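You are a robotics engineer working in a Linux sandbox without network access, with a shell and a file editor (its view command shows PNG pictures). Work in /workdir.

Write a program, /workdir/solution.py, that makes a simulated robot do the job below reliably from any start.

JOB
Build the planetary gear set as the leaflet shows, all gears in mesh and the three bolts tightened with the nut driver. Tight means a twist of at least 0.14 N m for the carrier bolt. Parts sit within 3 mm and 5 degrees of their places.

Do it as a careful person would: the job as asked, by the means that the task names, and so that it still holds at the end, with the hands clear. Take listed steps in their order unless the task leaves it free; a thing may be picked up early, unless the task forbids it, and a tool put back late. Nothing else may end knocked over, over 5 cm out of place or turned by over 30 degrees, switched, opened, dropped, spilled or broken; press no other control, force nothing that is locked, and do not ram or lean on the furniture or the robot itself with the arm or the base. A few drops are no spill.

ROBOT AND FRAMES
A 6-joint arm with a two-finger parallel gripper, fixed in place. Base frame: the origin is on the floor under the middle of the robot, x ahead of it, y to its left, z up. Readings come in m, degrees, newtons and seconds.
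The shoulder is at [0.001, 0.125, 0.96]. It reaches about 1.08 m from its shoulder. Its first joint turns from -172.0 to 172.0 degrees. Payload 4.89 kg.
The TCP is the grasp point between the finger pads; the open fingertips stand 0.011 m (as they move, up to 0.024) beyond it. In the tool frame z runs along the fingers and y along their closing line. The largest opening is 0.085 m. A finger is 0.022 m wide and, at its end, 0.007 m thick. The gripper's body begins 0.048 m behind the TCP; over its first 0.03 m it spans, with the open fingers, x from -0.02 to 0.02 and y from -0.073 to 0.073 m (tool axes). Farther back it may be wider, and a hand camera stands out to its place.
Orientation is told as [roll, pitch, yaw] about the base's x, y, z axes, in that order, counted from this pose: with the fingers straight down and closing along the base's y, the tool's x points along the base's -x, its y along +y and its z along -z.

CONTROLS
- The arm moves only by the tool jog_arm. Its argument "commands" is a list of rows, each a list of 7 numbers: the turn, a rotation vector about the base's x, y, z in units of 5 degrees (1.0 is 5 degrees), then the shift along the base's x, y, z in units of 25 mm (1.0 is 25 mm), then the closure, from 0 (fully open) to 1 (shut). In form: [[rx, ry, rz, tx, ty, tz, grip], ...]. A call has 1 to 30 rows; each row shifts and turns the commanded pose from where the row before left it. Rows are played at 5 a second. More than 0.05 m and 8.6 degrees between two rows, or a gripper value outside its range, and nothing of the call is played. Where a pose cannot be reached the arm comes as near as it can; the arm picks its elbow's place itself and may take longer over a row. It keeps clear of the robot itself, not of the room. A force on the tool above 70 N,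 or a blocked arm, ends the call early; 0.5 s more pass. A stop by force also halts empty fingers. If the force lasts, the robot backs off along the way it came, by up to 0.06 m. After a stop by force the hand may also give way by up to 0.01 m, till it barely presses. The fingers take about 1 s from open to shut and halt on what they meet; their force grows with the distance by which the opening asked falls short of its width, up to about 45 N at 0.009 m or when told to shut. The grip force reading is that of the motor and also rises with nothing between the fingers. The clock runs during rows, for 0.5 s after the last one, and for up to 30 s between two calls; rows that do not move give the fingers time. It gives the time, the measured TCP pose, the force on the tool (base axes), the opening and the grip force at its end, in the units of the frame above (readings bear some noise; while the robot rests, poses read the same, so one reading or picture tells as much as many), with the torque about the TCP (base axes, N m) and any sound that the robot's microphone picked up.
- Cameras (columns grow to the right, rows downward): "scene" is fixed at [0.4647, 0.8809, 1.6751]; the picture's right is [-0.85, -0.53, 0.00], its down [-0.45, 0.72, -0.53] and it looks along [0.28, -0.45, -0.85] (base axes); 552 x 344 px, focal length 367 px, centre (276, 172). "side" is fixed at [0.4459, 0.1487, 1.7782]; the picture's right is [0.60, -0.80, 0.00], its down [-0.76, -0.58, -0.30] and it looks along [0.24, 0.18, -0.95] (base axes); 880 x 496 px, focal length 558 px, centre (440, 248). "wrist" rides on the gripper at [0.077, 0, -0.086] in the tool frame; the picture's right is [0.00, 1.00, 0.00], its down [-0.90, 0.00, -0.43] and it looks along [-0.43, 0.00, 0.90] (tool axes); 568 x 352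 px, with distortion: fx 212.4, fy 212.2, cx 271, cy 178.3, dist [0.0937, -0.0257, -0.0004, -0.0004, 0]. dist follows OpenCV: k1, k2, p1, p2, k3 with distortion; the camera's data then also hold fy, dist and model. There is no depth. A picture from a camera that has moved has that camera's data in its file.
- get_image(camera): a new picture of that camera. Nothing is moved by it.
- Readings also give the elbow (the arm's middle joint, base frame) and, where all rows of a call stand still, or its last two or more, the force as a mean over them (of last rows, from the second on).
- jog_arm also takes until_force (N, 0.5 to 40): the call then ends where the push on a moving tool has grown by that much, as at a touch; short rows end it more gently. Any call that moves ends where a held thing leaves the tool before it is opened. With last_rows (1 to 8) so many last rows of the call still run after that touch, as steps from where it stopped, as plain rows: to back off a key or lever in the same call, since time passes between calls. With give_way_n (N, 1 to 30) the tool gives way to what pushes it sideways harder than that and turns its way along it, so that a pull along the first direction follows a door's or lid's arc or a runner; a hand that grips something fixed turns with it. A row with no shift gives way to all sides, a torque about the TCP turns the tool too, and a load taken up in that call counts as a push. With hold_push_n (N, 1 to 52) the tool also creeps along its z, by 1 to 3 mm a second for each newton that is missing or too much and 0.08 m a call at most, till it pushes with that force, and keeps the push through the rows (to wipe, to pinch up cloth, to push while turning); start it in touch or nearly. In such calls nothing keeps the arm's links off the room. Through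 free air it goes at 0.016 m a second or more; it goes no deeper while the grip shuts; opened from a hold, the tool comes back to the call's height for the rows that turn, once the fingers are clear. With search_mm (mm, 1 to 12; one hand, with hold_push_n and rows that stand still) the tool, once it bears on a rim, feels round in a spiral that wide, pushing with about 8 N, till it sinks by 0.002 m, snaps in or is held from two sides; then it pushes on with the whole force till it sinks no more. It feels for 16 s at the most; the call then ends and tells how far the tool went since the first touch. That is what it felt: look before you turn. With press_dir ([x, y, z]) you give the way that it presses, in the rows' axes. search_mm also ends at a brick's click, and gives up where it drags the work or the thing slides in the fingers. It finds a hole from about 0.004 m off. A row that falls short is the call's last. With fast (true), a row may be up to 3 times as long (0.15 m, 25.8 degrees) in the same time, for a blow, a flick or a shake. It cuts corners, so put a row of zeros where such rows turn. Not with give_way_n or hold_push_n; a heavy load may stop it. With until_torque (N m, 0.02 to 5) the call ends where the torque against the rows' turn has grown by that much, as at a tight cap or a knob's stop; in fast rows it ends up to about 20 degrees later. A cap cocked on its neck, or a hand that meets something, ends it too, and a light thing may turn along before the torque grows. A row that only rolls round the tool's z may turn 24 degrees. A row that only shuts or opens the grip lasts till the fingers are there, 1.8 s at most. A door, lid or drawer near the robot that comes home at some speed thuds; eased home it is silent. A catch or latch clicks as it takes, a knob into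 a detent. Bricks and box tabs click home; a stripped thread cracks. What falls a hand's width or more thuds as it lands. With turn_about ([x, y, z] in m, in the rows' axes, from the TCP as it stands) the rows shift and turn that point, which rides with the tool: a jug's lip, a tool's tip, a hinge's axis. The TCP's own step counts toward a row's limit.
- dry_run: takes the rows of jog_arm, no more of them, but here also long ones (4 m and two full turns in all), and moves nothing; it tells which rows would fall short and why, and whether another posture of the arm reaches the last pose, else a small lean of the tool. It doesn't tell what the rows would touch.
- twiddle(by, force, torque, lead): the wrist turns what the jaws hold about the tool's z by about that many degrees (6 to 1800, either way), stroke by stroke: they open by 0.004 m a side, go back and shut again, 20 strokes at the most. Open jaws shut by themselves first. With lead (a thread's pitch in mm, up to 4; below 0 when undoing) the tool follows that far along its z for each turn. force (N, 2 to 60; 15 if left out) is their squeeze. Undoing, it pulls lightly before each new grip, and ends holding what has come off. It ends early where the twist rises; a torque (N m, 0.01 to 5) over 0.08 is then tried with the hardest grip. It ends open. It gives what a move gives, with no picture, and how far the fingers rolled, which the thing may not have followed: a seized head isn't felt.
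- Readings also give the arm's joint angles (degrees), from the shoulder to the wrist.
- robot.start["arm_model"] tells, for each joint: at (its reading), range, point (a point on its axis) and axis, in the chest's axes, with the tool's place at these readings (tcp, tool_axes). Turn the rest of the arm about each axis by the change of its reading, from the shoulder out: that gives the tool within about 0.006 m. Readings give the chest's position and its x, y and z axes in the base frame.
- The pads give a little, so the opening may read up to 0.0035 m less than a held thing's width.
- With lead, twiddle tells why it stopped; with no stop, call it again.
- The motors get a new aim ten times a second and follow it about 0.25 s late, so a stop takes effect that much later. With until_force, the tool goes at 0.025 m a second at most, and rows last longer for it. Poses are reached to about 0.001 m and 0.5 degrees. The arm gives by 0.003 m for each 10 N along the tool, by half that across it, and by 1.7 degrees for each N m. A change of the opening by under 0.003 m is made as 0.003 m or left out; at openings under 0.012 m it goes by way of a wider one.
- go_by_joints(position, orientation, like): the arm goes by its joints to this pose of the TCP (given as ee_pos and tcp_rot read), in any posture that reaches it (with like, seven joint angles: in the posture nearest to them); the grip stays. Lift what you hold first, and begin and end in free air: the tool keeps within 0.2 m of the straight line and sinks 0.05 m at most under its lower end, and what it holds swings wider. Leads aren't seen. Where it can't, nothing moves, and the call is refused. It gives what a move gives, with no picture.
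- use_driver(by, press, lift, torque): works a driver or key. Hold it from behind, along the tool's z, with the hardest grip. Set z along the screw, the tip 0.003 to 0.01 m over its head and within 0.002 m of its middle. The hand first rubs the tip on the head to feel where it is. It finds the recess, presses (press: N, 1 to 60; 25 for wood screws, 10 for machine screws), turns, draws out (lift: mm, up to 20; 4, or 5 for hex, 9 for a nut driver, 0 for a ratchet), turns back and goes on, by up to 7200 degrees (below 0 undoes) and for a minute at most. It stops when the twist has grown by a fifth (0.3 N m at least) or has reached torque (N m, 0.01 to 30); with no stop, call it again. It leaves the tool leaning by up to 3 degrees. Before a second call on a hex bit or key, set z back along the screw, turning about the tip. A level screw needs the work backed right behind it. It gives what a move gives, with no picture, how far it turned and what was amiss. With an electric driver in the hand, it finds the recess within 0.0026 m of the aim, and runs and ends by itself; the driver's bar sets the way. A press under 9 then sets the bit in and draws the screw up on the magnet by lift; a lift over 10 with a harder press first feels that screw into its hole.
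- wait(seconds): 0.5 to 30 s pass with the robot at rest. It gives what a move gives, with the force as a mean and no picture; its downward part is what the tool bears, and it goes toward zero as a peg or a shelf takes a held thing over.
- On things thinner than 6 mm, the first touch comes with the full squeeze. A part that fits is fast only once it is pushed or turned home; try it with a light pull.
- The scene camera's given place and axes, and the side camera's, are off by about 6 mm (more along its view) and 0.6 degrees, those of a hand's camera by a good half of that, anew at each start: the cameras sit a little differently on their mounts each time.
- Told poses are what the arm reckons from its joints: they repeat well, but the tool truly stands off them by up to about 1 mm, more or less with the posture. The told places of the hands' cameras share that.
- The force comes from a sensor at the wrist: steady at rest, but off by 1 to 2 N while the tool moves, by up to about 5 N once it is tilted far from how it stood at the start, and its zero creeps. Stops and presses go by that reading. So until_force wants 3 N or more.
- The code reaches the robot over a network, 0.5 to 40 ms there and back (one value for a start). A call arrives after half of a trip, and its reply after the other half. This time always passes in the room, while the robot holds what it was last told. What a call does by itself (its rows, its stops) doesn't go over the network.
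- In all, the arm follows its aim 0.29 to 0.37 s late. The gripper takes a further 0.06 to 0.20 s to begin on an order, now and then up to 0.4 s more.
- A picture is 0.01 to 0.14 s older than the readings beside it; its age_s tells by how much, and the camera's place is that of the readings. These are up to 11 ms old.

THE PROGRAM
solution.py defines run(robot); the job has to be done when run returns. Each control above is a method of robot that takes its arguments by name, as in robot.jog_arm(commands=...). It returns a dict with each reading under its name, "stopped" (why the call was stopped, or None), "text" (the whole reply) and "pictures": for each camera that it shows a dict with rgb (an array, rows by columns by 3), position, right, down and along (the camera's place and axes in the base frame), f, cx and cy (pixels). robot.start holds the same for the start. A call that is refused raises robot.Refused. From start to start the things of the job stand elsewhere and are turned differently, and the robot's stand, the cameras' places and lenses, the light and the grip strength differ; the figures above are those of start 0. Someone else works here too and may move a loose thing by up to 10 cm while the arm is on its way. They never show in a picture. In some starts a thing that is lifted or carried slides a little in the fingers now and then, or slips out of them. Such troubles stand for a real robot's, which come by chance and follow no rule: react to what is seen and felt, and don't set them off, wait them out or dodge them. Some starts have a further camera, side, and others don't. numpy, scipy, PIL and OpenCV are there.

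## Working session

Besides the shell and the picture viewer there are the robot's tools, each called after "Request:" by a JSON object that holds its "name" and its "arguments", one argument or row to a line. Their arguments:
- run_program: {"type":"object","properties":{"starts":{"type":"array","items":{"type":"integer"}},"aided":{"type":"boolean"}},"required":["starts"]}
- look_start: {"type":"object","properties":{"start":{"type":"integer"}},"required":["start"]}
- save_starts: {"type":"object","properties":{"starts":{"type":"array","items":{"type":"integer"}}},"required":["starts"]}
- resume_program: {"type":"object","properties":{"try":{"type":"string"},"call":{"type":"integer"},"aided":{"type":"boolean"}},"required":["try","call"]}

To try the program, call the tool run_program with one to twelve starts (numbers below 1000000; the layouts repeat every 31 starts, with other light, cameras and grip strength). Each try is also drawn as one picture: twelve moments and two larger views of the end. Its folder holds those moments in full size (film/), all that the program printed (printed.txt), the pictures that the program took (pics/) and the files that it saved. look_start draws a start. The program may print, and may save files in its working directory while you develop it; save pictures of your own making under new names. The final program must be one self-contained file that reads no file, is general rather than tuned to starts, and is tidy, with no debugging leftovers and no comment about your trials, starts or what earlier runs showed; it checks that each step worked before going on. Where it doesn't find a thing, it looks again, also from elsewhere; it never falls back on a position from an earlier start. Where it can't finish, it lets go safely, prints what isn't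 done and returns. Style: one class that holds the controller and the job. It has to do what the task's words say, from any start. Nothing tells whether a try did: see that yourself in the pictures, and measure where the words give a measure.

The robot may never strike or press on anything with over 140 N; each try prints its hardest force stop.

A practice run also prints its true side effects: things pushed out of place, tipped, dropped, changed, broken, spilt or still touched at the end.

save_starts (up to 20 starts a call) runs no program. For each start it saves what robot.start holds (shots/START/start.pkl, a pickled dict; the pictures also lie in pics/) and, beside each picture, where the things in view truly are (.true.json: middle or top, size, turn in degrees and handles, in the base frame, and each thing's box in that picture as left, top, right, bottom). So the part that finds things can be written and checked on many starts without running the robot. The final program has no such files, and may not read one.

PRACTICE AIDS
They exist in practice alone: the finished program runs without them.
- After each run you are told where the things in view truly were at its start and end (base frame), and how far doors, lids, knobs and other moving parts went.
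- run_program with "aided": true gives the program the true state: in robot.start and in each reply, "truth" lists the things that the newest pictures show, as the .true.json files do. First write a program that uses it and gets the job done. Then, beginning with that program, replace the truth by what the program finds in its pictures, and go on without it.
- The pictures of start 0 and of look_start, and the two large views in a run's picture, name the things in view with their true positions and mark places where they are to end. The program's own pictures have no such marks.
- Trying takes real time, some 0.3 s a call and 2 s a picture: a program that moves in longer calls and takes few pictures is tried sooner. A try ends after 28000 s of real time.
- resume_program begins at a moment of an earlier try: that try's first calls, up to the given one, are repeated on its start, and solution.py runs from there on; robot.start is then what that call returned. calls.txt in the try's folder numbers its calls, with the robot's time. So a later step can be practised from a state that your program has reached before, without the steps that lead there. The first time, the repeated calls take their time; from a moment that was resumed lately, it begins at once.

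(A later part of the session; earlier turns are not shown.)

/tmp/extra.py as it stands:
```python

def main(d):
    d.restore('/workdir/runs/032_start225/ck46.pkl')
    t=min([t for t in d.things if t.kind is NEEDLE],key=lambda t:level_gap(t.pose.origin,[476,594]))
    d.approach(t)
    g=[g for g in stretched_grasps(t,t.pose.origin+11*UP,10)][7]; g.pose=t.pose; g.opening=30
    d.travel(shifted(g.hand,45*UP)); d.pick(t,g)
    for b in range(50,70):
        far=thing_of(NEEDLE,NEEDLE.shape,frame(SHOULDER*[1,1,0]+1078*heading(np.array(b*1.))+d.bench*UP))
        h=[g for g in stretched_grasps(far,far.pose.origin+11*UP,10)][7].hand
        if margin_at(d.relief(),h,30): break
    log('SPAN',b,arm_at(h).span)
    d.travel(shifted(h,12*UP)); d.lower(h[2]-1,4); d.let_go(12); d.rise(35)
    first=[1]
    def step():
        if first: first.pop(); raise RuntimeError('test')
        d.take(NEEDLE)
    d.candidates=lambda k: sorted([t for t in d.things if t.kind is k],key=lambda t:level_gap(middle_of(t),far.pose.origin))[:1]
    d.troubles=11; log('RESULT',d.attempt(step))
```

Request:
{"name": "run_program", "arguments": {
  "starts": [229,232,233,235,221,222,243,244],
  "aided": true
}}

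```text
start 229: the program ran to its end; ended at 112 s after 46 calls; force stops 0; side effects: none; picture: runs/035_start229/film.png
truly, at the start (base frame, m): planet carrier middle [0.608, 0.335, 0.757], turned -178.0 degrees; bronze thrust washer middle [0.649, 0.607, 0.759], turned -124.0 degrees; bronze thrust washer middle [0.622, 0.568, 0.759], turned -124.0 degrees; bronze thrust washer middle [0.595, 0.528, 0.759], turned -124.0 degrees; bronze thrust washer middle [0.568, 0.488, 0.759], turned -124.0 degrees; needle bearing middle [0.747, 0.56, 0.749], turned -50.0 degrees; planet gear middle [0.542, -0.029, 0.749], turned -162.0 degrees; needle bearing middle [0.473, 0.376, 0.749], turned 76.0 degrees; planet gear middle [0.469, 0.143, 0.749], turned -174.0 degrees; needle bearing middle [0.699, 0.767, 0.749], turned 51.0 degrees; planet gear middle [0.493, 0.257, 0.749], turned 1.0 degrees; sun gear middle [0.775, 0.373, 0.768], turned -107.0 degrees; ring gear middle [0.619, 0.117, 0.756], turned -108.0 degrees; carrier plate middle [0.797, 0.665, 0.75], turned 32.0 degrees; thrust bearing middle [0.594, -0.092, 0.745], turned 180.0 degrees; carrier bolt middle [0.714, 0.354, 0.747], turned -27.0 degrees
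truly, at the end (base frame, m): planet carrier middle [0.608, 0.335, 0.757], turned -178.0 degrees; bronze thrust washer middle [0.649, 0.607, 0.759], turned -124.0 degrees; bronze thrust washer middle [0.622, 0.568, 0.759], turned -124.0 degrees; bronze thrust washer middle [0.595, 0.528, 0.759], turned -124.0 degrees; bronze thrust washer middle [0.568, 0.488, 0.759], turned -124.0 degrees; needle bearing middle [0.747, 0.56, 0.749], turned -50.0 degrees; planet gear middle [0.542, -0.029, 0.749], turned -162.0 degrees; needle bearing middle [0.473, 0.376, 0.749], turned 76.0 degrees; planet gear middle [0.469, 0.143, 0.749], turned -174.0 degrees; needle bearing middle [0.699, 0.767, 0.749], turned 51.0 degrees; planet gear middle [0.493, 0.257, 0.749], turned 1.0 degrees; sun gear middle [0.775, 0.373, 0.768], turned -107.0 degrees; ring gear middle [0.619, 0.117, 0.756], turned -108.0 degrees; carrier plate middle [0.797, 0.665, 0.75], turned 32.0 degrees; thrust bearing middle [0.594, -0.092, 0.745], turned 180.0 degrees; carrier bolt middle [0.714, 0.354, 0.747], turned -27.0 degrees
 in attempt
    if not r: s.done+=1; s.checkpoint()
                         ~~~~~~~~~~~~^^
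  File "solution.py", line 1902, in checkpoint
    pickle.dump(st,open('ck%d.pkl'%s.robot.n,'wb'))
    ~~~~~~~~~~~^^^^^^^^^^^^^^^^^^^^^^^^^^^^^^^^^^^^
AttributeError: Can't get local object 'main.<locals>.p'

start 232: the program ran to its end; ended at 106 s after 49 calls; force stops 0; side effects: none; picture: runs/035_start232/film.png
truly, at the start (base frame, m): planet carrier middle [0.606, 0.268, 0.757], turned 177.0 degrees; bronze thrust washer middle [0.569, 0.565, 0.759], turned -89.0 degrees; bronze thrust washer middle [0.57, 0.517, 0.759], turned -89.0 degrees; bronze thrust washer middle [0.57, 0.469, 0.759], turned -89.0 degrees; bronze thrust washer middle [0.571, 0.421, 0.759], turned -89.0 degrees; needle bearing middle [0.431, 0.551, 0.749], turned -153.0 degrees; planet gear middle [0.485, 0.326, 0.749], turned 76.0 degrees; needle bearing middle [0.783, 0.407, 0.749], turned -36.0 degrees; planet gear middle [0.585, -0.189, 0.749], turned -129.0 degrees; needle bearing middle [0.42, 0.428, 0.749], turned 37.0 degrees; planet gear middle [0.525, -0.12, 0.749], turned -176.0 degrees; sun gear middle [0.665, 0.404, 0.768], turned -53.0 degrees; ring gear middle [0.645, 0.077, 0.756], turned -54.0 degrees; carrier plate middle [0.799, 0.581, 0.75], turned 84.0 degrees; thrust bearing middle [0.479, -0.002, 0.745], turned -140.0 degrees; carrier bolt middle [0.473, 0.143, 0.747], turned 28.0 degrees
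truly, at the end (base frame, m): planet carrier middle [0.606, 0.268, 0.757], turned 177.0 degrees; bronze thrust washer middle [0.569, 0.565, 0.759], turned -89.0 degrees; bronze thrust washer middle [0.57, 0.517, 0.759], turned -89.0 degrees; bronze thrust washer middle [0.57, 0.469, 0.759], turned -89.0 degrees; bronze thrust washer middle [0.571, 0.421, 0.759], turned -89.0 degrees; needle bearing middle [0.431, 0.551, 0.749], turned -153.0 degrees; planet gear middle [0.485, 0.326, 0.749], turned 76.0 degrees; needle bearing middle [0.783, 0.407, 0.749], turned -36.0 degrees; planet gear middle [0.585, -0.189, 0.749], turned -129.0 degrees; needle bearing middle [0.42, 0.428, 0.749], turned 37.0 degrees; planet gear middle [0.525, -0.12, 0.749], turned -176.0 degrees; sun gear middle [0.665, 0.404, 0.768], turned -53.0 degrees; ring gear middle [0.645, 0.077, 0.756], turned -54.0 degrees; carrier plate middle [0.799, 0.581, 0.75], turned 84.0 degrees; thrust bearing middle [0.479, -0.002, 0.745], turned -140.0 degrees; carrier bolt middle [0.473, 0.143, 0.747], turned 28.0 degrees
 in attempt
    if not r: s.done+=1; s.checkpoint()
                         ~~~~~~~~~~~~^^
  File "solution.py", line 1902, in checkpoint
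    pickle.dump(st,open('ck%d.pkl'%s.robot.n,'wb'))
    ~~~~~~~~~~~^^^^^^^^^^^^^^^^^^^^^^^^^^^^^^^^^^^^
AttributeError: Can't get local object 'main.<locals>.p'

start 233: the program ran to its end; ended at 107 s after 43 calls; force stops 0; side effects: none; picture: runs/035_start233/film.png
truly, at the start (base frame, m): planet carrier middle [0.671, 0.39, 0.757], turned -129.0 degrees; bronze thrust washer middle [0.573, 0.721, 0.759], turned -100.0 degrees; bronze thrust washer middle [0.565, 0.674, 0.759], turned -100.0 degrees; bronze thrust washer middle [0.556, 0.626, 0.759], turned -100.0 degrees; bronze thrust washer middle [0.548, 0.579, 0.759], turned -100.0 degrees; needle bearing middle [0.432, 0.57, 0.749], turned 168.0 degrees; planet gear middle [0.499, 0.292, 0.749], turned -89.0 degrees; needle bearing middle [0.479, 0.416, 0.749], turned 99.0 degrees; planet gear middle [0.427, 0.2, 0.749], turned 166.0 degrees; needle bearing middle [0.54, 0.476, 0.749], turned 77.0 degrees; planet gear middle [0.448, 0.098, 0.749], turned 26.0 degrees; sun gear middle [0.774, 0.568, 0.768], turned 111.0 degrees; ring gear middle [0.727, 0.177, 0.756], turned 9.0 degrees; carrier plate middle [0.713, 0.688, 0.75], turned -8.0 degrees; thrust bearing middle [0.549, 0.155, 0.745], turned 38.0 degrees; carrier bolt middle [0.47, 0.503, 0.746], turned -130.0 degrees
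truly, at the end (base frame, m): planet carrier middle [0.671, 0.39, 0.757], turned -129.0 degrees; bronze thrust washer middle [0.573, 0.721, 0.759], turned -100.0 degrees; bronze thrust washer middle [0.565, 0.674, 0.759], turned -100.0 degrees; bronze thrust washer middle [0.556, 0.626, 0.759], turned -100.0 degrees; bronze thrust washer middle [0.548, 0.579, 0.759], turned -100.0 degrees; needle bearing middle [0.432, 0.57, 0.749], turned 168.0 degrees; planet gear middle [0.499, 0.292, 0.749], turned -89.0 degrees; needle bearing middle [0.479, 0.416, 0.749], turned 99.0 degrees; planet gear middle [0.427, 0.2, 0.749], turned 166.0 degrees; needle bearing middle [0.54, 0.476, 0.749], turned 77.0 degrees; planet gear middle [0.448, 0.098, 0.749], turned 26.0 degrees; sun gear middle [0.774, 0.568, 0.768], turned 111.0 degrees; ring gear middle [0.727, 0.177, 0.756], turned 9.0 degrees; carrier plate middle [0.713, 0.688, 0.75], turned -8.0 degrees; thrust bearing middle [0.549, 0.155, 0.745], turned 38.0 degrees; carrier bolt middle [0.47, 0.503, 0.746], turned -130.0 degrees
 in attempt
    if not r: s.done+=1; s.checkpoint()
                         ~~~~~~~~~~~~^^
  File "solution.py", line 1902, in checkpoint
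    pickle.dump(st,open('ck%d.pkl'%s.robot.n,'wb'))
    ~~~~~~~~~~~^^^^^^^^^^^^^^^^^^^^^^^^^^^^^^^^^^^^
AttributeError: Can't get local object 'main.<locals>.p'

start 235: the program ran to its end; ended at 119 s after 49 calls; force stops 0; side effects: none; picture: runs/035_start235/film.png
truly, at the start (base frame, m): planet carrier middle [0.58, 0.59, 0.757], turned 140.0 degrees; bronze thrust washer middle [0.245, 0.677, 0.759], turned -42.0 degrees; bronze thrust washer middle [0.28, 0.645, 0.759], turned -42.0 degrees; bronze thrust washer middle [0.316, 0.612, 0.759], turned -42.0 degrees; bronze thrust washer middle [0.351, 0.58, 0.759], turned -42.0 degrees; needle bearing middle [0.111, 0.698, 0.749], turned 2.0 degrees; planet gear middle [0.703, 0.161, 0.749], turned 18.0 degrees; needle bearing middle [0.43, 0.796, 0.749], turned 56.0 degrees; planet gear middle [0.349, 0.455, 0.749], turned -17.0 degrees; needle bearing middle [0.452, 0.685, 0.749], turned 105.0 degrees; planet gear middle [0.572, 0.265, 0.749], turned -152.0 degrees; sun gear middle [0.271, 0.896, 0.768], turned -150.0 degrees; ring gear middle [0.691, 0.447, 0.756], turned -56.0 degrees; carrier plate middle [0.351, 0.733, 0.75], turned -41.0 degrees; thrust bearing middle [0.54, 0.378, 0.745], turned -40.0 degrees; carrier bolt middle [0.432, 0.516, 0.747], turned 38.0 degrees
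truly, at the end (base frame, m): planet carrier middle [0.58, 0.59, 0.757], turned 140.0 degrees; bronze thrust washer middle [0.245, 0.677, 0.759], turned -42.0 degrees; bronze thrust washer middle [0.28, 0.645, 0.759], turned -42.0 degrees; bronze thrust washer middle [0.316, 0.612, 0.759], turned -42.0 degrees; bronze thrust washer middle [0.351, 0.58, 0.759], turned -42.0 degrees; needle bearing middle [0.111, 0.698, 0.749], turned 2.0 degrees; planet gear middle [0.703, 0.161, 0.749], turned 18.0 degrees; needle bearing middle [0.43, 0.796, 0.749], turned 56.0 degrees; planet gear middle [0.349, 0.455, 0.749], turned -17.0 degrees; needle bearing middle [0.452, 0.685, 0.749], turned 105.0 degrees; planet gear middle [0.572, 0.265, 0.749], turned -152.0 degrees; sun gear middle [0.271, 0.896, 0.768], turned -150.0 degrees; ring gear middle [0.691, 0.447, 0.756], turned -56.0 degrees; carrier plate middle [0.351, 0.733, 0.75], turned -41.0 degrees; thrust bearing middle [0.54, 0.378, 0.745], turned -40.0 degrees; carrier bolt middle [0.432, 0.516, 0.747], turned 38.0 degrees
 in attempt
    if not r: s.done+=1; s.checkpoint()
                         ~~~~~~~~~~~~^^
  File "solution.py", line 1902, in checkpoint
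    pickle.dump(st,open('ck%d.pkl'%s.robot.n,'wb'))
    ~~~~~~~~~~~^^^^^^^^^^^^^^^^^^^^^^^^^^^^^^^^^^^^
AttributeError: Can't get local object 'main.<locals>.p'

start 221: the program ran to its end; ended at 95 s after 39 calls; force stops 0; side effects: none; picture: runs/035_start221/film.png
truly, at the start (base frame, m): planet carrier middle [0.693, 0.433, 0.757], turned -86.0 degrees; bronze thrust washer middle [0.621, 0.706, 0.759], turned -93.0 degrees; bronze thrust washer middle [0.618, 0.658, 0.759], turned -93.0 degrees; bronze thrust washer middle [0.616, 0.61, 0.759], turned -93.0 degrees; bronze thrust washer middle [0.613, 0.562, 0.759], turned -93.0 degrees; needle bearing middle [0.58, 0.657, 0.758], turned -104.0 degrees; planet gear middle [0.652, -0.076, 0.749], turned 46.0 degrees; needle bearing middle [0.51, 0.63, 0.749], turned -94.0 degrees; planet gear middle [0.629, 0.209, 0.749], turned -39.0 degrees; needle bearing middle [0.61, 0.826, 0.749], turned 1.0 degrees; planet gear middle [0.549, 0.123, 0.749], turned -137.0 degrees; sun gear middle [0.506, 0.384, 0.768], turned 81.0 degrees; ring gear middle [0.745, 0.216, 0.756], turned -178.0 degrees; carrier plate middle [0.751, 0.766, 0.75], turned 72.0 degrees; thrust bearing middle [0.561, 0.285, 0.745], turned -3.0 degrees; carrier bolt middle [0.82, 0.49, 0.747], turned 168.0 degrees
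truly, at the end (base frame, m): planet carrier middle [0.693, 0.433, 0.757], turned -86.0 degrees; bronze thrust washer middle [0.621, 0.706, 0.759], turned -93.0 degrees; bronze thrust washer middle [0.618, 0.658, 0.759], turned -93.0 degrees; bronze thrust washer middle [0.616, 0.61, 0.759], turned -93.0 degrees; bronze thrust washer middle [0.613, 0.562, 0.759], turned -93.0 degrees; needle bearing middle [0.58, 0.657, 0.758], turned -104.0 degrees; planet gear middle [0.652, -0.076, 0.749], turned 46.0 degrees; needle bearing middle [0.51, 0.63, 0.749], turned -94.0 degrees; planet gear middle [0.629, 0.209, 0.749], turned -39.0 degrees; needle bearing middle [0.61, 0.826, 0.749], turned 1.0 degrees; planet gear middle [0.549, 0.123, 0.749], turned -137.0 degrees; sun gear middle [0.506, 0.384, 0.768], turned 81.0 degrees; ring gear middle [0.745, 0.216, 0.756], turned -178.0 degrees; carrier plate middle [0.751, 0.766, 0.75], turned 72.0 degrees; thrust bearing middle [0.561, 0.285, 0.745], turned -3.0 degrees; carrier bolt middle [0.82, 0.49, 0.747], turned 168.0 degrees
 in attempt
    if not r: s.done+=1; s.checkpoint()
                         ~~~~~~~~~~~~^^
  File "solution.py", line 1902, in checkpoint
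    pickle.dump(st,open('ck%d.pkl'%s.robot.n,'wb'))
    ~~~~~~~~~~~^^^^^^^^^^^^^^^^^^^^^^^^^^^^^^^^^^^^
AttributeError: Can't get local object 'main.<locals>.p'

start 222: the program ran to its end; ended at 106 s after 41 calls; force stops 0; side effects: none; picture: runs/035_start222/film.png
truly, at the start (base frame, m): planet carrier middle [0.649, 0.415, 0.757], turned -88.0 degrees; bronze thrust washer middle [0.613, 0.684, 0.759], turned -91.0 degrees; bronze thrust washer middle [0.612, 0.636, 0.759], turned -91.0 degrees; bronze thrust washer middle [0.611, 0.588, 0.759], turned -91.0 degrees; bronze thrust washer middle [0.609, 0.54, 0.759], turned -91.0 degrees; needle bearing middle [0.496, 0.593, 0.749], turned 44.0 degrees; planet gear middle [0.568, 0.15, 0.749], turned 83.0 degrees; needle bearing middle [0.679, 0.633, 0.749], turned -18.0 degrees; planet gear middle [0.557, 0.278, 0.749], turned 117.0 degrees; needle bearing middle [0.516, 0.451, 0.749], turned -139.0 degrees; planet gear middle [0.48, 0.308, 0.749], turned -134.0 degrees; sun gear middle [0.818, 0.492, 0.768], turned -168.0 degrees; ring gear middle [0.748, 0.23, 0.756], turned -117.0 degrees; carrier plate middle [0.741, 0.747, 0.75], turned -129.0 degrees; thrust bearing middle [0.488, 0.025, 0.745], turned -139.0 degrees; carrier bolt middle [0.547, 0.358, 0.747], turned -98.0 degrees
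truly, at the end (base frame, m): planet carrier middle [0.649, 0.415, 0.757], turned -88.0 degrees; bronze thrust washer middle [0.613, 0.684, 0.759], turned -91.0 degrees; bronze thrust washer middle [0.612, 0.636, 0.759], turned -91.0 degrees; bronze thrust washer middle [0.611, 0.588, 0.759], turned -91.0 degrees; bronze thrust washer middle [0.609, 0.54, 0.759], turned -91.0 degrees; needle bearing middle [0.496, 0.593, 0.749], turned 44.0 degrees; planet gear middle [0.568, 0.15, 0.749], turned 83.0 degrees; needle bearing middle [0.679, 0.633, 0.749], turned -18.0 degrees; planet gear middle [0.557, 0.278, 0.749], turned 117.0 degrees; needle bearing middle [0.516, 0.451, 0.749], turned -139.0 degrees; planet gear middle [0.48, 0.308, 0.749], turned -134.0 degrees; sun gear middle [0.818, 0.492, 0.768], turned -168.0 degrees; ring gear middle [0.748, 0.23, 0.756], turned -117.0 degrees; carrier plate middle [0.741, 0.747, 0.75], turned -129.0 degrees; thrust bearing middle [0.488, 0.025, 0.745], turned -139.0 degrees; carrier bolt middle [0.547, 0.358, 0.747], turned -98.0 degrees
 in attempt
    if not r: s.done+=1; s.checkpoint()
                         ~~~~~~~~~~~~^^
  File "solution.py", line 1902, in checkpoint
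    pickle.dump(st,open('ck%d.pkl'%s.robot.n,'wb'))
    ~~~~~~~~~~~^^^^^^^^^^^^^^^^^^^^^^^^^^^^^^^^^^^^
AttributeError: Can't get local object 'main.<locals>.p'

start 243: the program ran to its end; ended at 98 s after 39 calls; force stops 0; side effects: none; picture: runs/035_start243/film.png
truly, at the start (base frame, m): planet carrier middle [0.582, 0.374, 0.757], turned -104.0 degrees; bronze thrust washer middle [0.668, 0.652, 0.759], turned -90.0 degrees; bronze thrust washer middle [0.668, 0.604, 0.759], turned -90.0 degrees; bronze thrust washer middle [0.668, 0.556, 0.759], turned -90.0 degrees; bronze thrust washer middle [0.668, 0.508, 0.759], turned -90.0 degrees; needle bearing middle [0.742, 0.357, 0.749], turned 139.0 degrees; planet gear middle [0.821, 0.386, 0.749], turned 23.0 degrees; needle bearing middle [0.687, 0.725, 0.749], turned -129.0 degrees; planet gear middle [0.815, 0.266, 0.749], turned -84.0 degrees; needle bearing middle [0.552, 0.764, 0.749], turned -77.0 degrees; planet gear middle [0.575, -0.074, 0.749], turned -142.0 degrees; sun gear middle [0.739, 0.273, 0.768], turned -80.0 degrees; ring gear middle [0.813, 0.128, 0.756], turned 86.0 degrees; carrier plate middle [0.78, 0.571, 0.75], turned 18.0 degrees; thrust bearing middle [0.684, -0.019, 0.745], turned 174.0 degrees; carrier bolt middle [0.714, 0.43, 0.747], turned 107.0 degrees
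truly, at the end (base frame, m): planet carrier middle [0.582, 0.374, 0.757], turned -104.0 degrees; bronze thrust washer middle [0.668, 0.652, 0.759], turned -90.0 degrees; bronze thrust washer middle [0.668, 0.604, 0.759], turned -90.0 degrees; bronze thrust washer middle [0.668, 0.556, 0.759], turned -90.0 degrees; bronze thrust washer middle [0.668, 0.508, 0.759], turned -90.0 degrees; needle bearing middle [0.742, 0.357, 0.749], turned 139.0 degrees; planet gear middle [0.821, 0.386, 0.749], turned 23.0 degrees; needle bearing middle [0.687, 0.725, 0.749], turned -129.0 degrees; planet gear middle [0.815, 0.266, 0.749], turned -84.0 degrees; needle bearing middle [0.552, 0.764, 0.749], turned -77.0 degrees; planet gear middle [0.575, -0.074, 0.749], turned -142.0 degrees; sun gear middle [0.739, 0.273, 0.768], turned -80.0 degrees; ring gear middle [0.813, 0.128, 0.756], turned 86.0 degrees; carrier plate middle [0.78, 0.571, 0.75], turned 18.0 degrees; thrust bearing middle [0.684, -0.019, 0.745], turned 174.0 degrees; carrier bolt middle [0.714, 0.43, 0.747], turned 107.0 degrees
solution.py:501: RuntimeWarning: overflow encountered in multiply
  return chart.cell * cv2.distanceTransform(area.astype(np.uint8), cv2.DIST_L2, 5)
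 in attempt
    if not r: s.done+=1; s.checkpoint()
                         ~~~~~~~~~~~~^^
  File "solution.py", line 1902, in checkpoint
    pickle.dump(st,open('ck%d.pkl'%s.robot.n,'wb'))
    ~~~~~~~~~~~^^^^^^^^^^^^^^^^^^^^^^^^^^^^^^^^^^^^
AttributeError: Can't get local object 'main.<locals>.p'

start 244: the program ran to its end; ended at 116 s after 47 calls; force stops 0; side effects: none; picture: runs/035_start244/film.png
truly, at the start (base frame, m): planet carrier middle [0.768, 0.229, 0.757], turned 36.0 degrees; bronze thrust washer middle [0.651, 0.58, 0.759], turned -95.0 degrees; bronze thrust washer middle [0.647, 0.532, 0.759], turned -95.0 degrees; bronze thrust washer middle [0.643, 0.484, 0.759], turned -95.0 degrees; bronze thrust washer middle [0.639, 0.437, 0.759], turned -95.0 degrees; needle bearing middle [0.732, 0.442, 0.749], turned 134.0 degrees; planet gear middle [0.536, -0.023, 0.749], turned -87.0 degrees; needle bearing middle [0.553, 0.233, 0.749], turned -91.0 degrees; planet gear middle [0.583, 0.283, 0.749], turned -14.0 degrees; needle bearing middle [0.527, 0.315, 0.749], turned 138.0 degrees; planet gear middle [0.611, -0.057, 0.749], turned 164.0 degrees; sun gear middle [0.806, 0.385, 0.768], turned -95.0 degrees; ring gear middle [0.739, 0.044, 0.756], turned -89.0 degrees; carrier plate middle [0.842, 0.484, 0.75], turned 179.0 degrees; thrust bearing middle [0.573, 0.074, 0.745], turned -147.0 degrees; carrier bolt middle [0.59, 0.156, 0.747], turned -174.0 degrees
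truly, at the end (base frame, m): planet carrier middle [0.768, 0.229, 0.757], turned 36.0 degrees; bronze thrust washer middle [0.651, 0.58, 0.759], turned -95.0 degrees; bronze thrust washer middle [0.647, 0.532, 0.759], turned -95.0 degrees; bronze thrust washer middle [0.643, 0.484, 0.759], turned -95.0 degrees; bronze thrust washer middle [0.639, 0.437, 0.759], turned -95.0 degrees; needle bearing middle [0.732, 0.442, 0.749], turned 134.0 degrees; planet gear middle [0.536, -0.023, 0.749], turned -87.0 degrees; needle bearing middle [0.553, 0.233, 0.749], turned -91.0 degrees; planet gear middle [0.583, 0.283, 0.749], turned -14.0 degrees; needle bearing middle [0.527, 0.315, 0.749], turned 138.0 degrees; planet gear middle [0.611, -0.057, 0.749], turned 164.0 degrees; sun gear middle [0.806, 0.385, 0.768], turned -95.0 degrees; ring gear middle [0.739, 0.044, 0.756], turned -89.0 degrees; carrier plate middle [0.842, 0.484, 0.75], turned 179.0 degrees; thrust bearing middle [0.573, 0.074, 0.745], turned -147.0 degrees; carrier bolt middle [0.59, 0.156, 0.747], turned -174.0 degrees
 in attempt
    if not r: s.done+=1; s.checkpoint()
                         ~~~~~~~~~~~~^^
  File "solution.py", line 1902, in checkpoint
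    pickle.dump(st,open('ck%d.pkl'%s.robot.n,'wb'))
    ~~~~~~~~~~~^^^^^^^^^^^^^^^^^^^^^^^^^^^^^^^^^^^^
AttributeError: Can't get local object 'main.<locals>.p'
```

```bash
cd /workdir && cat dev/wrap.py && cat dev/inject.py && cat mk.sh && grep -n "depth_within" src/*.py
```

```text
# ================= development wrapper (not part of the final file)
import pickle, time, traceback, os
np.set_printoptions(precision=2,suppress=True,linewidth=200)
LOG=open('log.txt','w')
def log(*a): print(*a,file=LOG,flush=True)
MAXT=14
TN={'blue nut driver':'nut driver','tool block':"driver's stand",'planet carrier':'carrier','bronze thrust washer':'bronze washer','carrier bolt':'bolt'}
def ov(view,shape,pose,n=240,label='',half=None,dots=True):
    e=outline(shape,pose,view); uv=e.pixels
    if len(uv)==0: uv=project(view,pose.origin[None])
    c=(uv.min(0)+uv.max(0))/2; half=half or max((uv.max(0)-uv.min(0)).max()*0.75,22)
    k=n/2/half; M=np.array([[1/k,0,c[0]-half],[0,1/k,c[1]-half]])
    a=cv2.warpAffine(view.image[:,:,::-1].copy(),M,(n,n),flags=cv2.INTER_CUBIC|cv2.WARP_INVERSE_MAP)
    a=(255*(np.clip(a,0,255)/255.)**0.7).astype(np.uint8)
    if dots:
        for q,ok in list(zip((uv-c+half)*k,sample(view.clear,uv)))[::2]:
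            if ok>.5: cv2.circle(a,tuple(np.round(q).astype(int)),1,(255,0,255),-1)
    cv2.putText(a,label,(3,12),0,.4,(0,255,255),1)
    return a
def strip(r): return {**r,'pictures':{c:{a:b for a,b in p.items() if a!='rgb'} for c,p in r.get('pictures',{}).items()}}
KNOWN={'time','chest axes','chest position','grasp_force','contact_force',"joints allow a turn about the tool's z of",'tcp_rot','pictures','moment','elbow','mean force','opening','truth','text','joint angles','ee_pos','fingers rolled','strokes','stops so far'}
class Proxy:
    def __init__(s,robot): s._r=robot; s.start=robot.start; s.Refused=robot.Refused; s.n=0; s.truth=robot.start.get('truth'); s.pics=[]; s.calls=[('start',{},strip(robot.start))]
    def __getattr__(s,name):
        f=getattr(s._r,name)
        def g(**k):
            r=f(**k); s.n+=1; s.calls.append((name,k,strip(r)))
            if name=='get_image':
                s.truth=r.get('truth'); return r
            odd={a:b for a,b in r.items() if a not in KNOWN and not a.startswith('stopped')}
            if odd: log('ODD #%d'%s.n,odd)
            s.state={a:r[a] for a in ('ee_pos','tcp_rot','opening') if a in r}
            o={a:b for a,b in k.items() if a!='commands'}
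            extra=r['text'].split('chest axes')[-1].split('\n',1)[-1][:400].replace('\n',' | ') if name not in('jog_arm','wait') else ''
            log('   #%d %s %s %s t=%.0f'%(s.n,name[:3],len(k.get('commands',[])),o or '',r['time']),np.array(r['ee_pos'])*1000,np.array(r['tcp_rot'][::-1]),'F',r['contact_force'],'M',r['moment'],'op %.1f'%(r['opening']*1000),r['grasp_force'],(r['stopped'] or '').replace('the force on the tool changed by as much as was asked','FORCE').split('; the commanded')[0][:160],r.get('sound') or '','REACH' if 'out of reach' in r['text'] else '',extra)
            return r
        return g
class Dev(GearSetBuilder):
    def __init__(s,robot):
        s.done=0; s.ims=[]; s.troubles=0; s.t0=time.time(); super().__init__(Proxy(robot)); s.robot.state=robot.start
    def true(s,kind,pose):
        T=[t for t in s.robot.truth or [] if TN.get(t['name'],t['name'])==kind.name]
        if not T: return ''
        m=to_world(pose,kind.height/2*UP); t=min(T,key=lambda t:np.linalg.norm(np.array(t['centre'])*1000-m))
        per=kind.period or (360/kind.teeth.count if kind.teeth else 0)
        return 'TRUE d=%s tilt %s %s'%(m-np.array(t['centre'])*1000,t['tilt'],'dyaw %.1f'%wrap(spin_of(pose)-t['yaw'],per) if per else '')
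    def take_stock(s,views):
        super().take_stock(views)
        log('STOCK #%d'%s.robot.n,len(views),'views;','; '.join('%s %.2f %s L%.0f%s'%(t.kind.name,t.score,middle_of(t).round().astype(int),lean_of(t.pose),' FALLEN'*t.fallen) for t in s.things))
        h=s.relief().layers[0]; cv2.imwrite('relief%d.png'%s.robot.n,cv2.applyColorMap(np.clip(np.sqrt(np.maximum(h-s.bench,0))*18,0,255).astype(np.uint8),cv2.COLORMAP_INFERNO).T.swapaxes(0,2).transpose(1,0,2)[::-1,::-1])
    def calibrate(s,v):
        super().calibrate(v); log('CALIBRATED',s.mount,s.bench)
    def measure(s,thing,views):
        old=middle_of(thing)
        try: super().measure(thing,views)
        finally:
            for v in views[-(3 if len(views)>2 else 1):]: s.ims.append(ov(v,thing.shape,thing.pose,label='#%d %s %.2f'%(s.robot.n,thing.kind.name[:8],thing.score)))
        log('MEASURE #%d'%s.robot.n,thing.kind.name,'%.2f'%thing.score,middle_of(thing),'moved',middle_of(thing)-old,'lean %.1f spin %.1f'%(lean_of(thing.pose),spin_of(thing.pose)),s.true(thing.kind,thing.pose))
    def pick(s,thing,g):
        log('PICK #%d'%s.robot.n,thing.kind.name,g.purpose,'cost %.1f'%g.cost,g.hand,g.opening); super().pick(thing,g)
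    def check_grip(s,views):
        old=s.held.grip
        try: super().check_grip(views)
        finally:
            if s.held:
                new=s.held.grip; k=s.held.kind; w=compose(views[-1].tool,new)
                log('GRIP #%d'%s.robot.n,k.name,new.origin,'change',new.origin-old.origin,Rotation.from_matrix(new.axes@old.axes.T).as_rotvec(degrees=True),'score %.2f'%score_of(suited(views[-1:],k),k.shape,w),s.true(k,w))
                s.ims.append(ov(views[-1],k.shape,w,label='#%d held'%s.robot.n))
    def insert(s,seat,depth):
        n=s.robot.n; k=s.held.kind.name
        try: super().insert(seat,depth)
        finally: log('INSERT #%d'%s.robot.n,k,'lowerings',sum('until_force' in c[1] for c in s.robot.calls[-(s.robot.n-n):]),'left %.1f'%(s.hand[2]-hand_holding(s.held.grip,seat)[2]) if s.held else '')
    def planet_phase(s,views):
        r=super().planet_phase(views); c=s.the(CARRIER)
        log('PHASE %.1f'%r,np.array([tooth_phase(views,compose(c.pose,frame(pin+GEAR_SEAT*UP)),PLANET.teeth) for pin in PINS]).ravel()); return r
    def look(s):
        s.view=super().look(); return s.view
    def sits(s,kind,seat,view):
        r=super().sits(kind,seat,view); c=s.the(CARRIER); w=compose(c.pose,seat)
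        shape=[changed(piece, weight=0) for piece in c.shape] + placed(kind.shape, seat); pose=refine(suited([view], kind), shape, c.pose, (2, 2, 0, 0, 0, 0))
        log('SITS #%d'%s.robot.n,kind.name,r,'%.2f gap %.1f'%(score_of(suited([view],kind),shape,pose),level_gap(pose.origin,c.pose.origin)),'clarity %.3f'%tooth_phase([view],w,kind.teeth)[1] if kind.teeth else ''); return r
    def attempt(s,step):
        def wrapped(f):
            def g():
                try: return f()
                except Exception as e:
                    log('TROUBLE #%d'%s.robot.n,repr(e),'in',[x.name for x in traceback.extract_tb(e.__traceback__)][1:])
                    if not isinstance(e,RuntimeError): log(traceback.format_exc())
                    s.robot.get_image(camera='scene'); s.look(); s.troubles+=1
                    log('TRUTH',[(t['name'][-9:],[round(1000*x) for x in t['centre']],t['tilt']) for t in s.robot.truth or []])
                    if s.troubles>MAXT: raise SystemError('too many troubles')
                    raise
            return g
        s.recover=wrapped(lambda: GearSetBuilder.recover(s))
        r=super().attempt(wrapped(step))
        if not r: s.done+=1; s.checkpoint()
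        return r
    def steps(s): return list(super().steps())[s.done:]
    def wind_back(s,home):
        s.home=home; return super().wind_back(home)
    def stroke(s):
        r=super().stroke(); log('STROKE #%d'%s.robot.n,r,'level %.1f'%(s.hand[2]-s.home[2]),s.home,'real %.0fs'%(time.time()-s.t0)); return r
    def draw_tight(s,rest):
        r=super().draw_tight(rest); log('TIGHT #%d'%s.robot.n,r,'level %.1f'%(s.hand[2]-s.home[2])); return r
    def seen_in_seat(s,kind,seat):
        try: return super().seen_in_seat(kind,seat)
        finally:
            w=compose(s.the(CARRIER).pose,seat)
            s.ims.append(ov(s.view,kind.shape,w,label='#%d seated?'%s.robot.n,half=max(45,kind.radius*2.2)))
            log('CONFIRM #%d'%s.robot.n,kind.name,len(s.fitted),s.true(kind,w),'real %.0fs'%(time.time()-s.t0))
    def checkpoint(s):
        st={k:v for k,v in vars(s).items() if k not in('robot','ims','view','reply','t0','recover','troubles','slip','candidates','free_bench')}
        st['things']=[(t.kind.name,{a:b for a,b in vars(t).items() if a not in('kind','shape')}) for t in s.things]
        st['fitted']=[(p.kind.name,p.seat,p.carrier_spin) for p in s.fitted]
        st['chart']=(s.chart.low,s.chart.low+np.array(s.chart.size[::-1])*s.chart.cell-0.01,s.chart.cell)
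        st['held']=s.held and (s.held.kind.name,{a:b for a,b in vars(s.held).items() if a!='kind'})
        st['heads']=[t.shape is BOLT_HEAD for t in s.things]; log('CK',s.robot.n)
        pickle.dump(st,open('ck%d.pkl'%s.robot.n,'wb'))
    def restore(s,path):
        st=pickle.load(open(path,'rb')); K={k.name:k for k in (BLOCK,CARRIER,RING,PLATE,DRIVER,STAND,SUN,PLANET,THRUST,WASHER,NEEDLE,BOLT)}; vars(s).update(st)
        s.slip=None; s.robot.n=int(path.split('ck')[-1][:-4]); s.read(s.robot.start); s.aim=s.hand.copy(); s.aim[4:]=0; s.chart=chart_of(*st['chart']); s.free_bench=s.chart,(s.surroundings<s.bench+1)&(s.inland>0)
        if hasattr(s.robot._r,'get_image'): s.robot.start={**s.robot.start,'pictures':s.robot._r.get_image(camera='scene')['pictures']}
        s.fitted=[Record(kind=K[n],seat=p,carrier_spin=c) for n,p,c in st['fitted']]
        s.things=[Record(kind=K[n],shape=assembly_shape(s.fitted) if n=='carrier' else K[n].shape,**{'fallen':False,**d}) for n,d in st['things']]
        if s.held: s.held=Record(kind=K[s.held[0]],**{'seen':False,**s.held[1]}); s.aim=st['aim']
        for t in s.things:
            if t.kind is DRIVER and lean_of(t.pose)<45: t.shape=DRIVER_HANDLE
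        for t,h in zip(s.things,st.get('heads',[])):
            if h: t.shape=BOLT_HEAD
    def finish_log(s):
        ims=s.ims
        for i in range(0,len(ims),28):
            part=ims[i:i+28]
            while len(part)%7: part.append(part[0]*0)
            cv2.imwrite('sheet%d.png'%(i//28),np.vstack([np.hstack(part[j:j+7]) for j in range(0,len(part),7)]))
        pickle.dump(s.robot.calls,open('calls.pkl','wb')); pickle.dump(s.mount,open('mount.pkl','wb'))
def run(robot):
    d=Dev(robot)
    try: main(d)
    except Exception:
        log(traceback.format_exc()); print(traceback.format_exc()[-300:])
    finally:
        import resource; log('END real %.0fs cpu %.0fs mem %d'%(time.time()-d.t0,time.process_time(),resource.getrusage(0).ru_maxrss/1000)); d.finish_log()
def main(d): d.build()
def drop(d,kind,at,height=64,yaw=None):
    """practice only: takes a part, lets it fall over a place, and has the program fetch it again"""
    log('DROPTEST',kind.name,at)
    if d.attempt(lambda: d.take(kind)): log('DROPTEST no take'); return
    hand=d.aim.copy(); hand[4:]=0; hand[3]=bearing(at-SHOULDER) if yaw is None else yaw
    hand=shifted(hand,(at-to_world(compose(hand_frame(hand),d.held.grip),kind.middle*UP))*[1,1,0])
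    d.travel(shifted(d.landing(unwound(hand)),height*UP)); d.let_go(14); d.robot.wait(seconds=2)
    d.slip=Record(kind=kind,place=np.array([*d.hand[:2],d.bench])+[40,30,0]); first=[1]
    def step():
        if first: first.pop(); raise RuntimeError('test drop')
        d.take(kind)
    d.candidates=lambda k: sorted([t for t in d.things if t.kind is k],key=lambda t:level_gap(middle_of(t),at))[:1]
    r=d.attempt(step); del d.candidates
    log('DROPTEST result',kind.name,r); d.troubles=0
    if d.held: d.attempt(lambda: d.held and d.put_down())

import random
def main(d):
    global MAXT; MAXT=25
    rnd=random.Random(os.getcwd())
    todo=[(DRIVER,0)]+rnd.sample([(WASHER,rnd.randrange(4)),(NEEDLE,rnd.randrange(3)),(PLANET,rnd.randrange(3)),(SUN,0),(RING,0),(PLATE,0),(BOLT,rnd.randrange(6)),(THRUST,0)],3)
    log('INJECT PLAN',[(k.name,i) for k,i in todo]); count={}; pick=d.pick; real=d.robot._r; armed=[]
    class R:
        def __getattr__(s,n): return getattr(real,n)
        def jog_arm(s,commands,**k):
            if not armed or len(commands)<7: return real.jog_arm(commands=commands,**k)
            g=armed.pop(); n=rnd.randrange(0,min(9,len(commands)-4)); log('INJECT row',n,'of',len(commands))
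            real.jog_arm(commands=commands[:n]+[r[:6]+[g] for r in commands[n:n+3]])
            real.jog_arm(commands=[[0]*6+[g]])
            return real.jog_arm(commands=[[0,0,0,0,0,1,g],[0]*6+[1.0],[0]*6+[1.0]])
    d.robot._r=R()
    def p(thing,g):
        pick(thing,g); k=d.held.kind; i=count.get(k.name,0); count[k.name]=i+1
        if any(k is a and i==b for a,b in todo): armed.append(float(1-(d.held.width+16)/85))
    d.pick=p; d.build()
#!/bin/bash
# mk.sh final | dev [extra.py]
cd /workdir
python3 - "$@" <<'PY'
import sys,glob
src='\n'.join(open(f).read().strip('\n')+'\n\n' for f in sorted(glob.glob('src/*.py'))).rstrip('\n')+'\n'
if sys.argv[1]=='dev':
    src+=open('dev/wrap.py').read()
    if len(sys.argv)>2: src+=open(sys.argv[2]).read()
compile(src,'solution.py','exec'); open('solution.py','w').write(src)
PY
src/d_survey.py:32:def depth_within(chart, area):
src/d_survey.py:59:    return largest_patch(depth_within(chart, bare) > 1.5 * chart.cell)
src/d_survey.py:193:    enclosed = depth_within(chart, depth_within(chart, ~ground) < 25) > 29
src/d_survey.py:197:        enclosed &= depth_within(chart, ~block) > 3
src/g_builder.py:148:        from_walls = depth_within(ROOM, area_of(ROOM, np.vstack([bench, SHOULDER])))
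src/g_builder.py:149:        from_bench = depth_within(ROOM, ~area_of(ROOM, bench))
src/g_builder.py:185:            bare |= depth_within(chart, ~footprint(chart, thing)) < (70 if thing.kind is DRIVER else 14)
src/g_builder.py:186:        depth = depth_within(chart, ~bare & ~floor)
src/g_builder.py:187:        bulky = depth_within(chart, depth < 14) < 16
src/g_builder.py:189:        self.chart, self.inland = chart, depth_within(chart, top)
src/g_builder.py:322:        space = np.minimum(depth_within(self.chart, relief.layers[0] < self.bench + 1), self.inland - 30)[::10, ::10]
```

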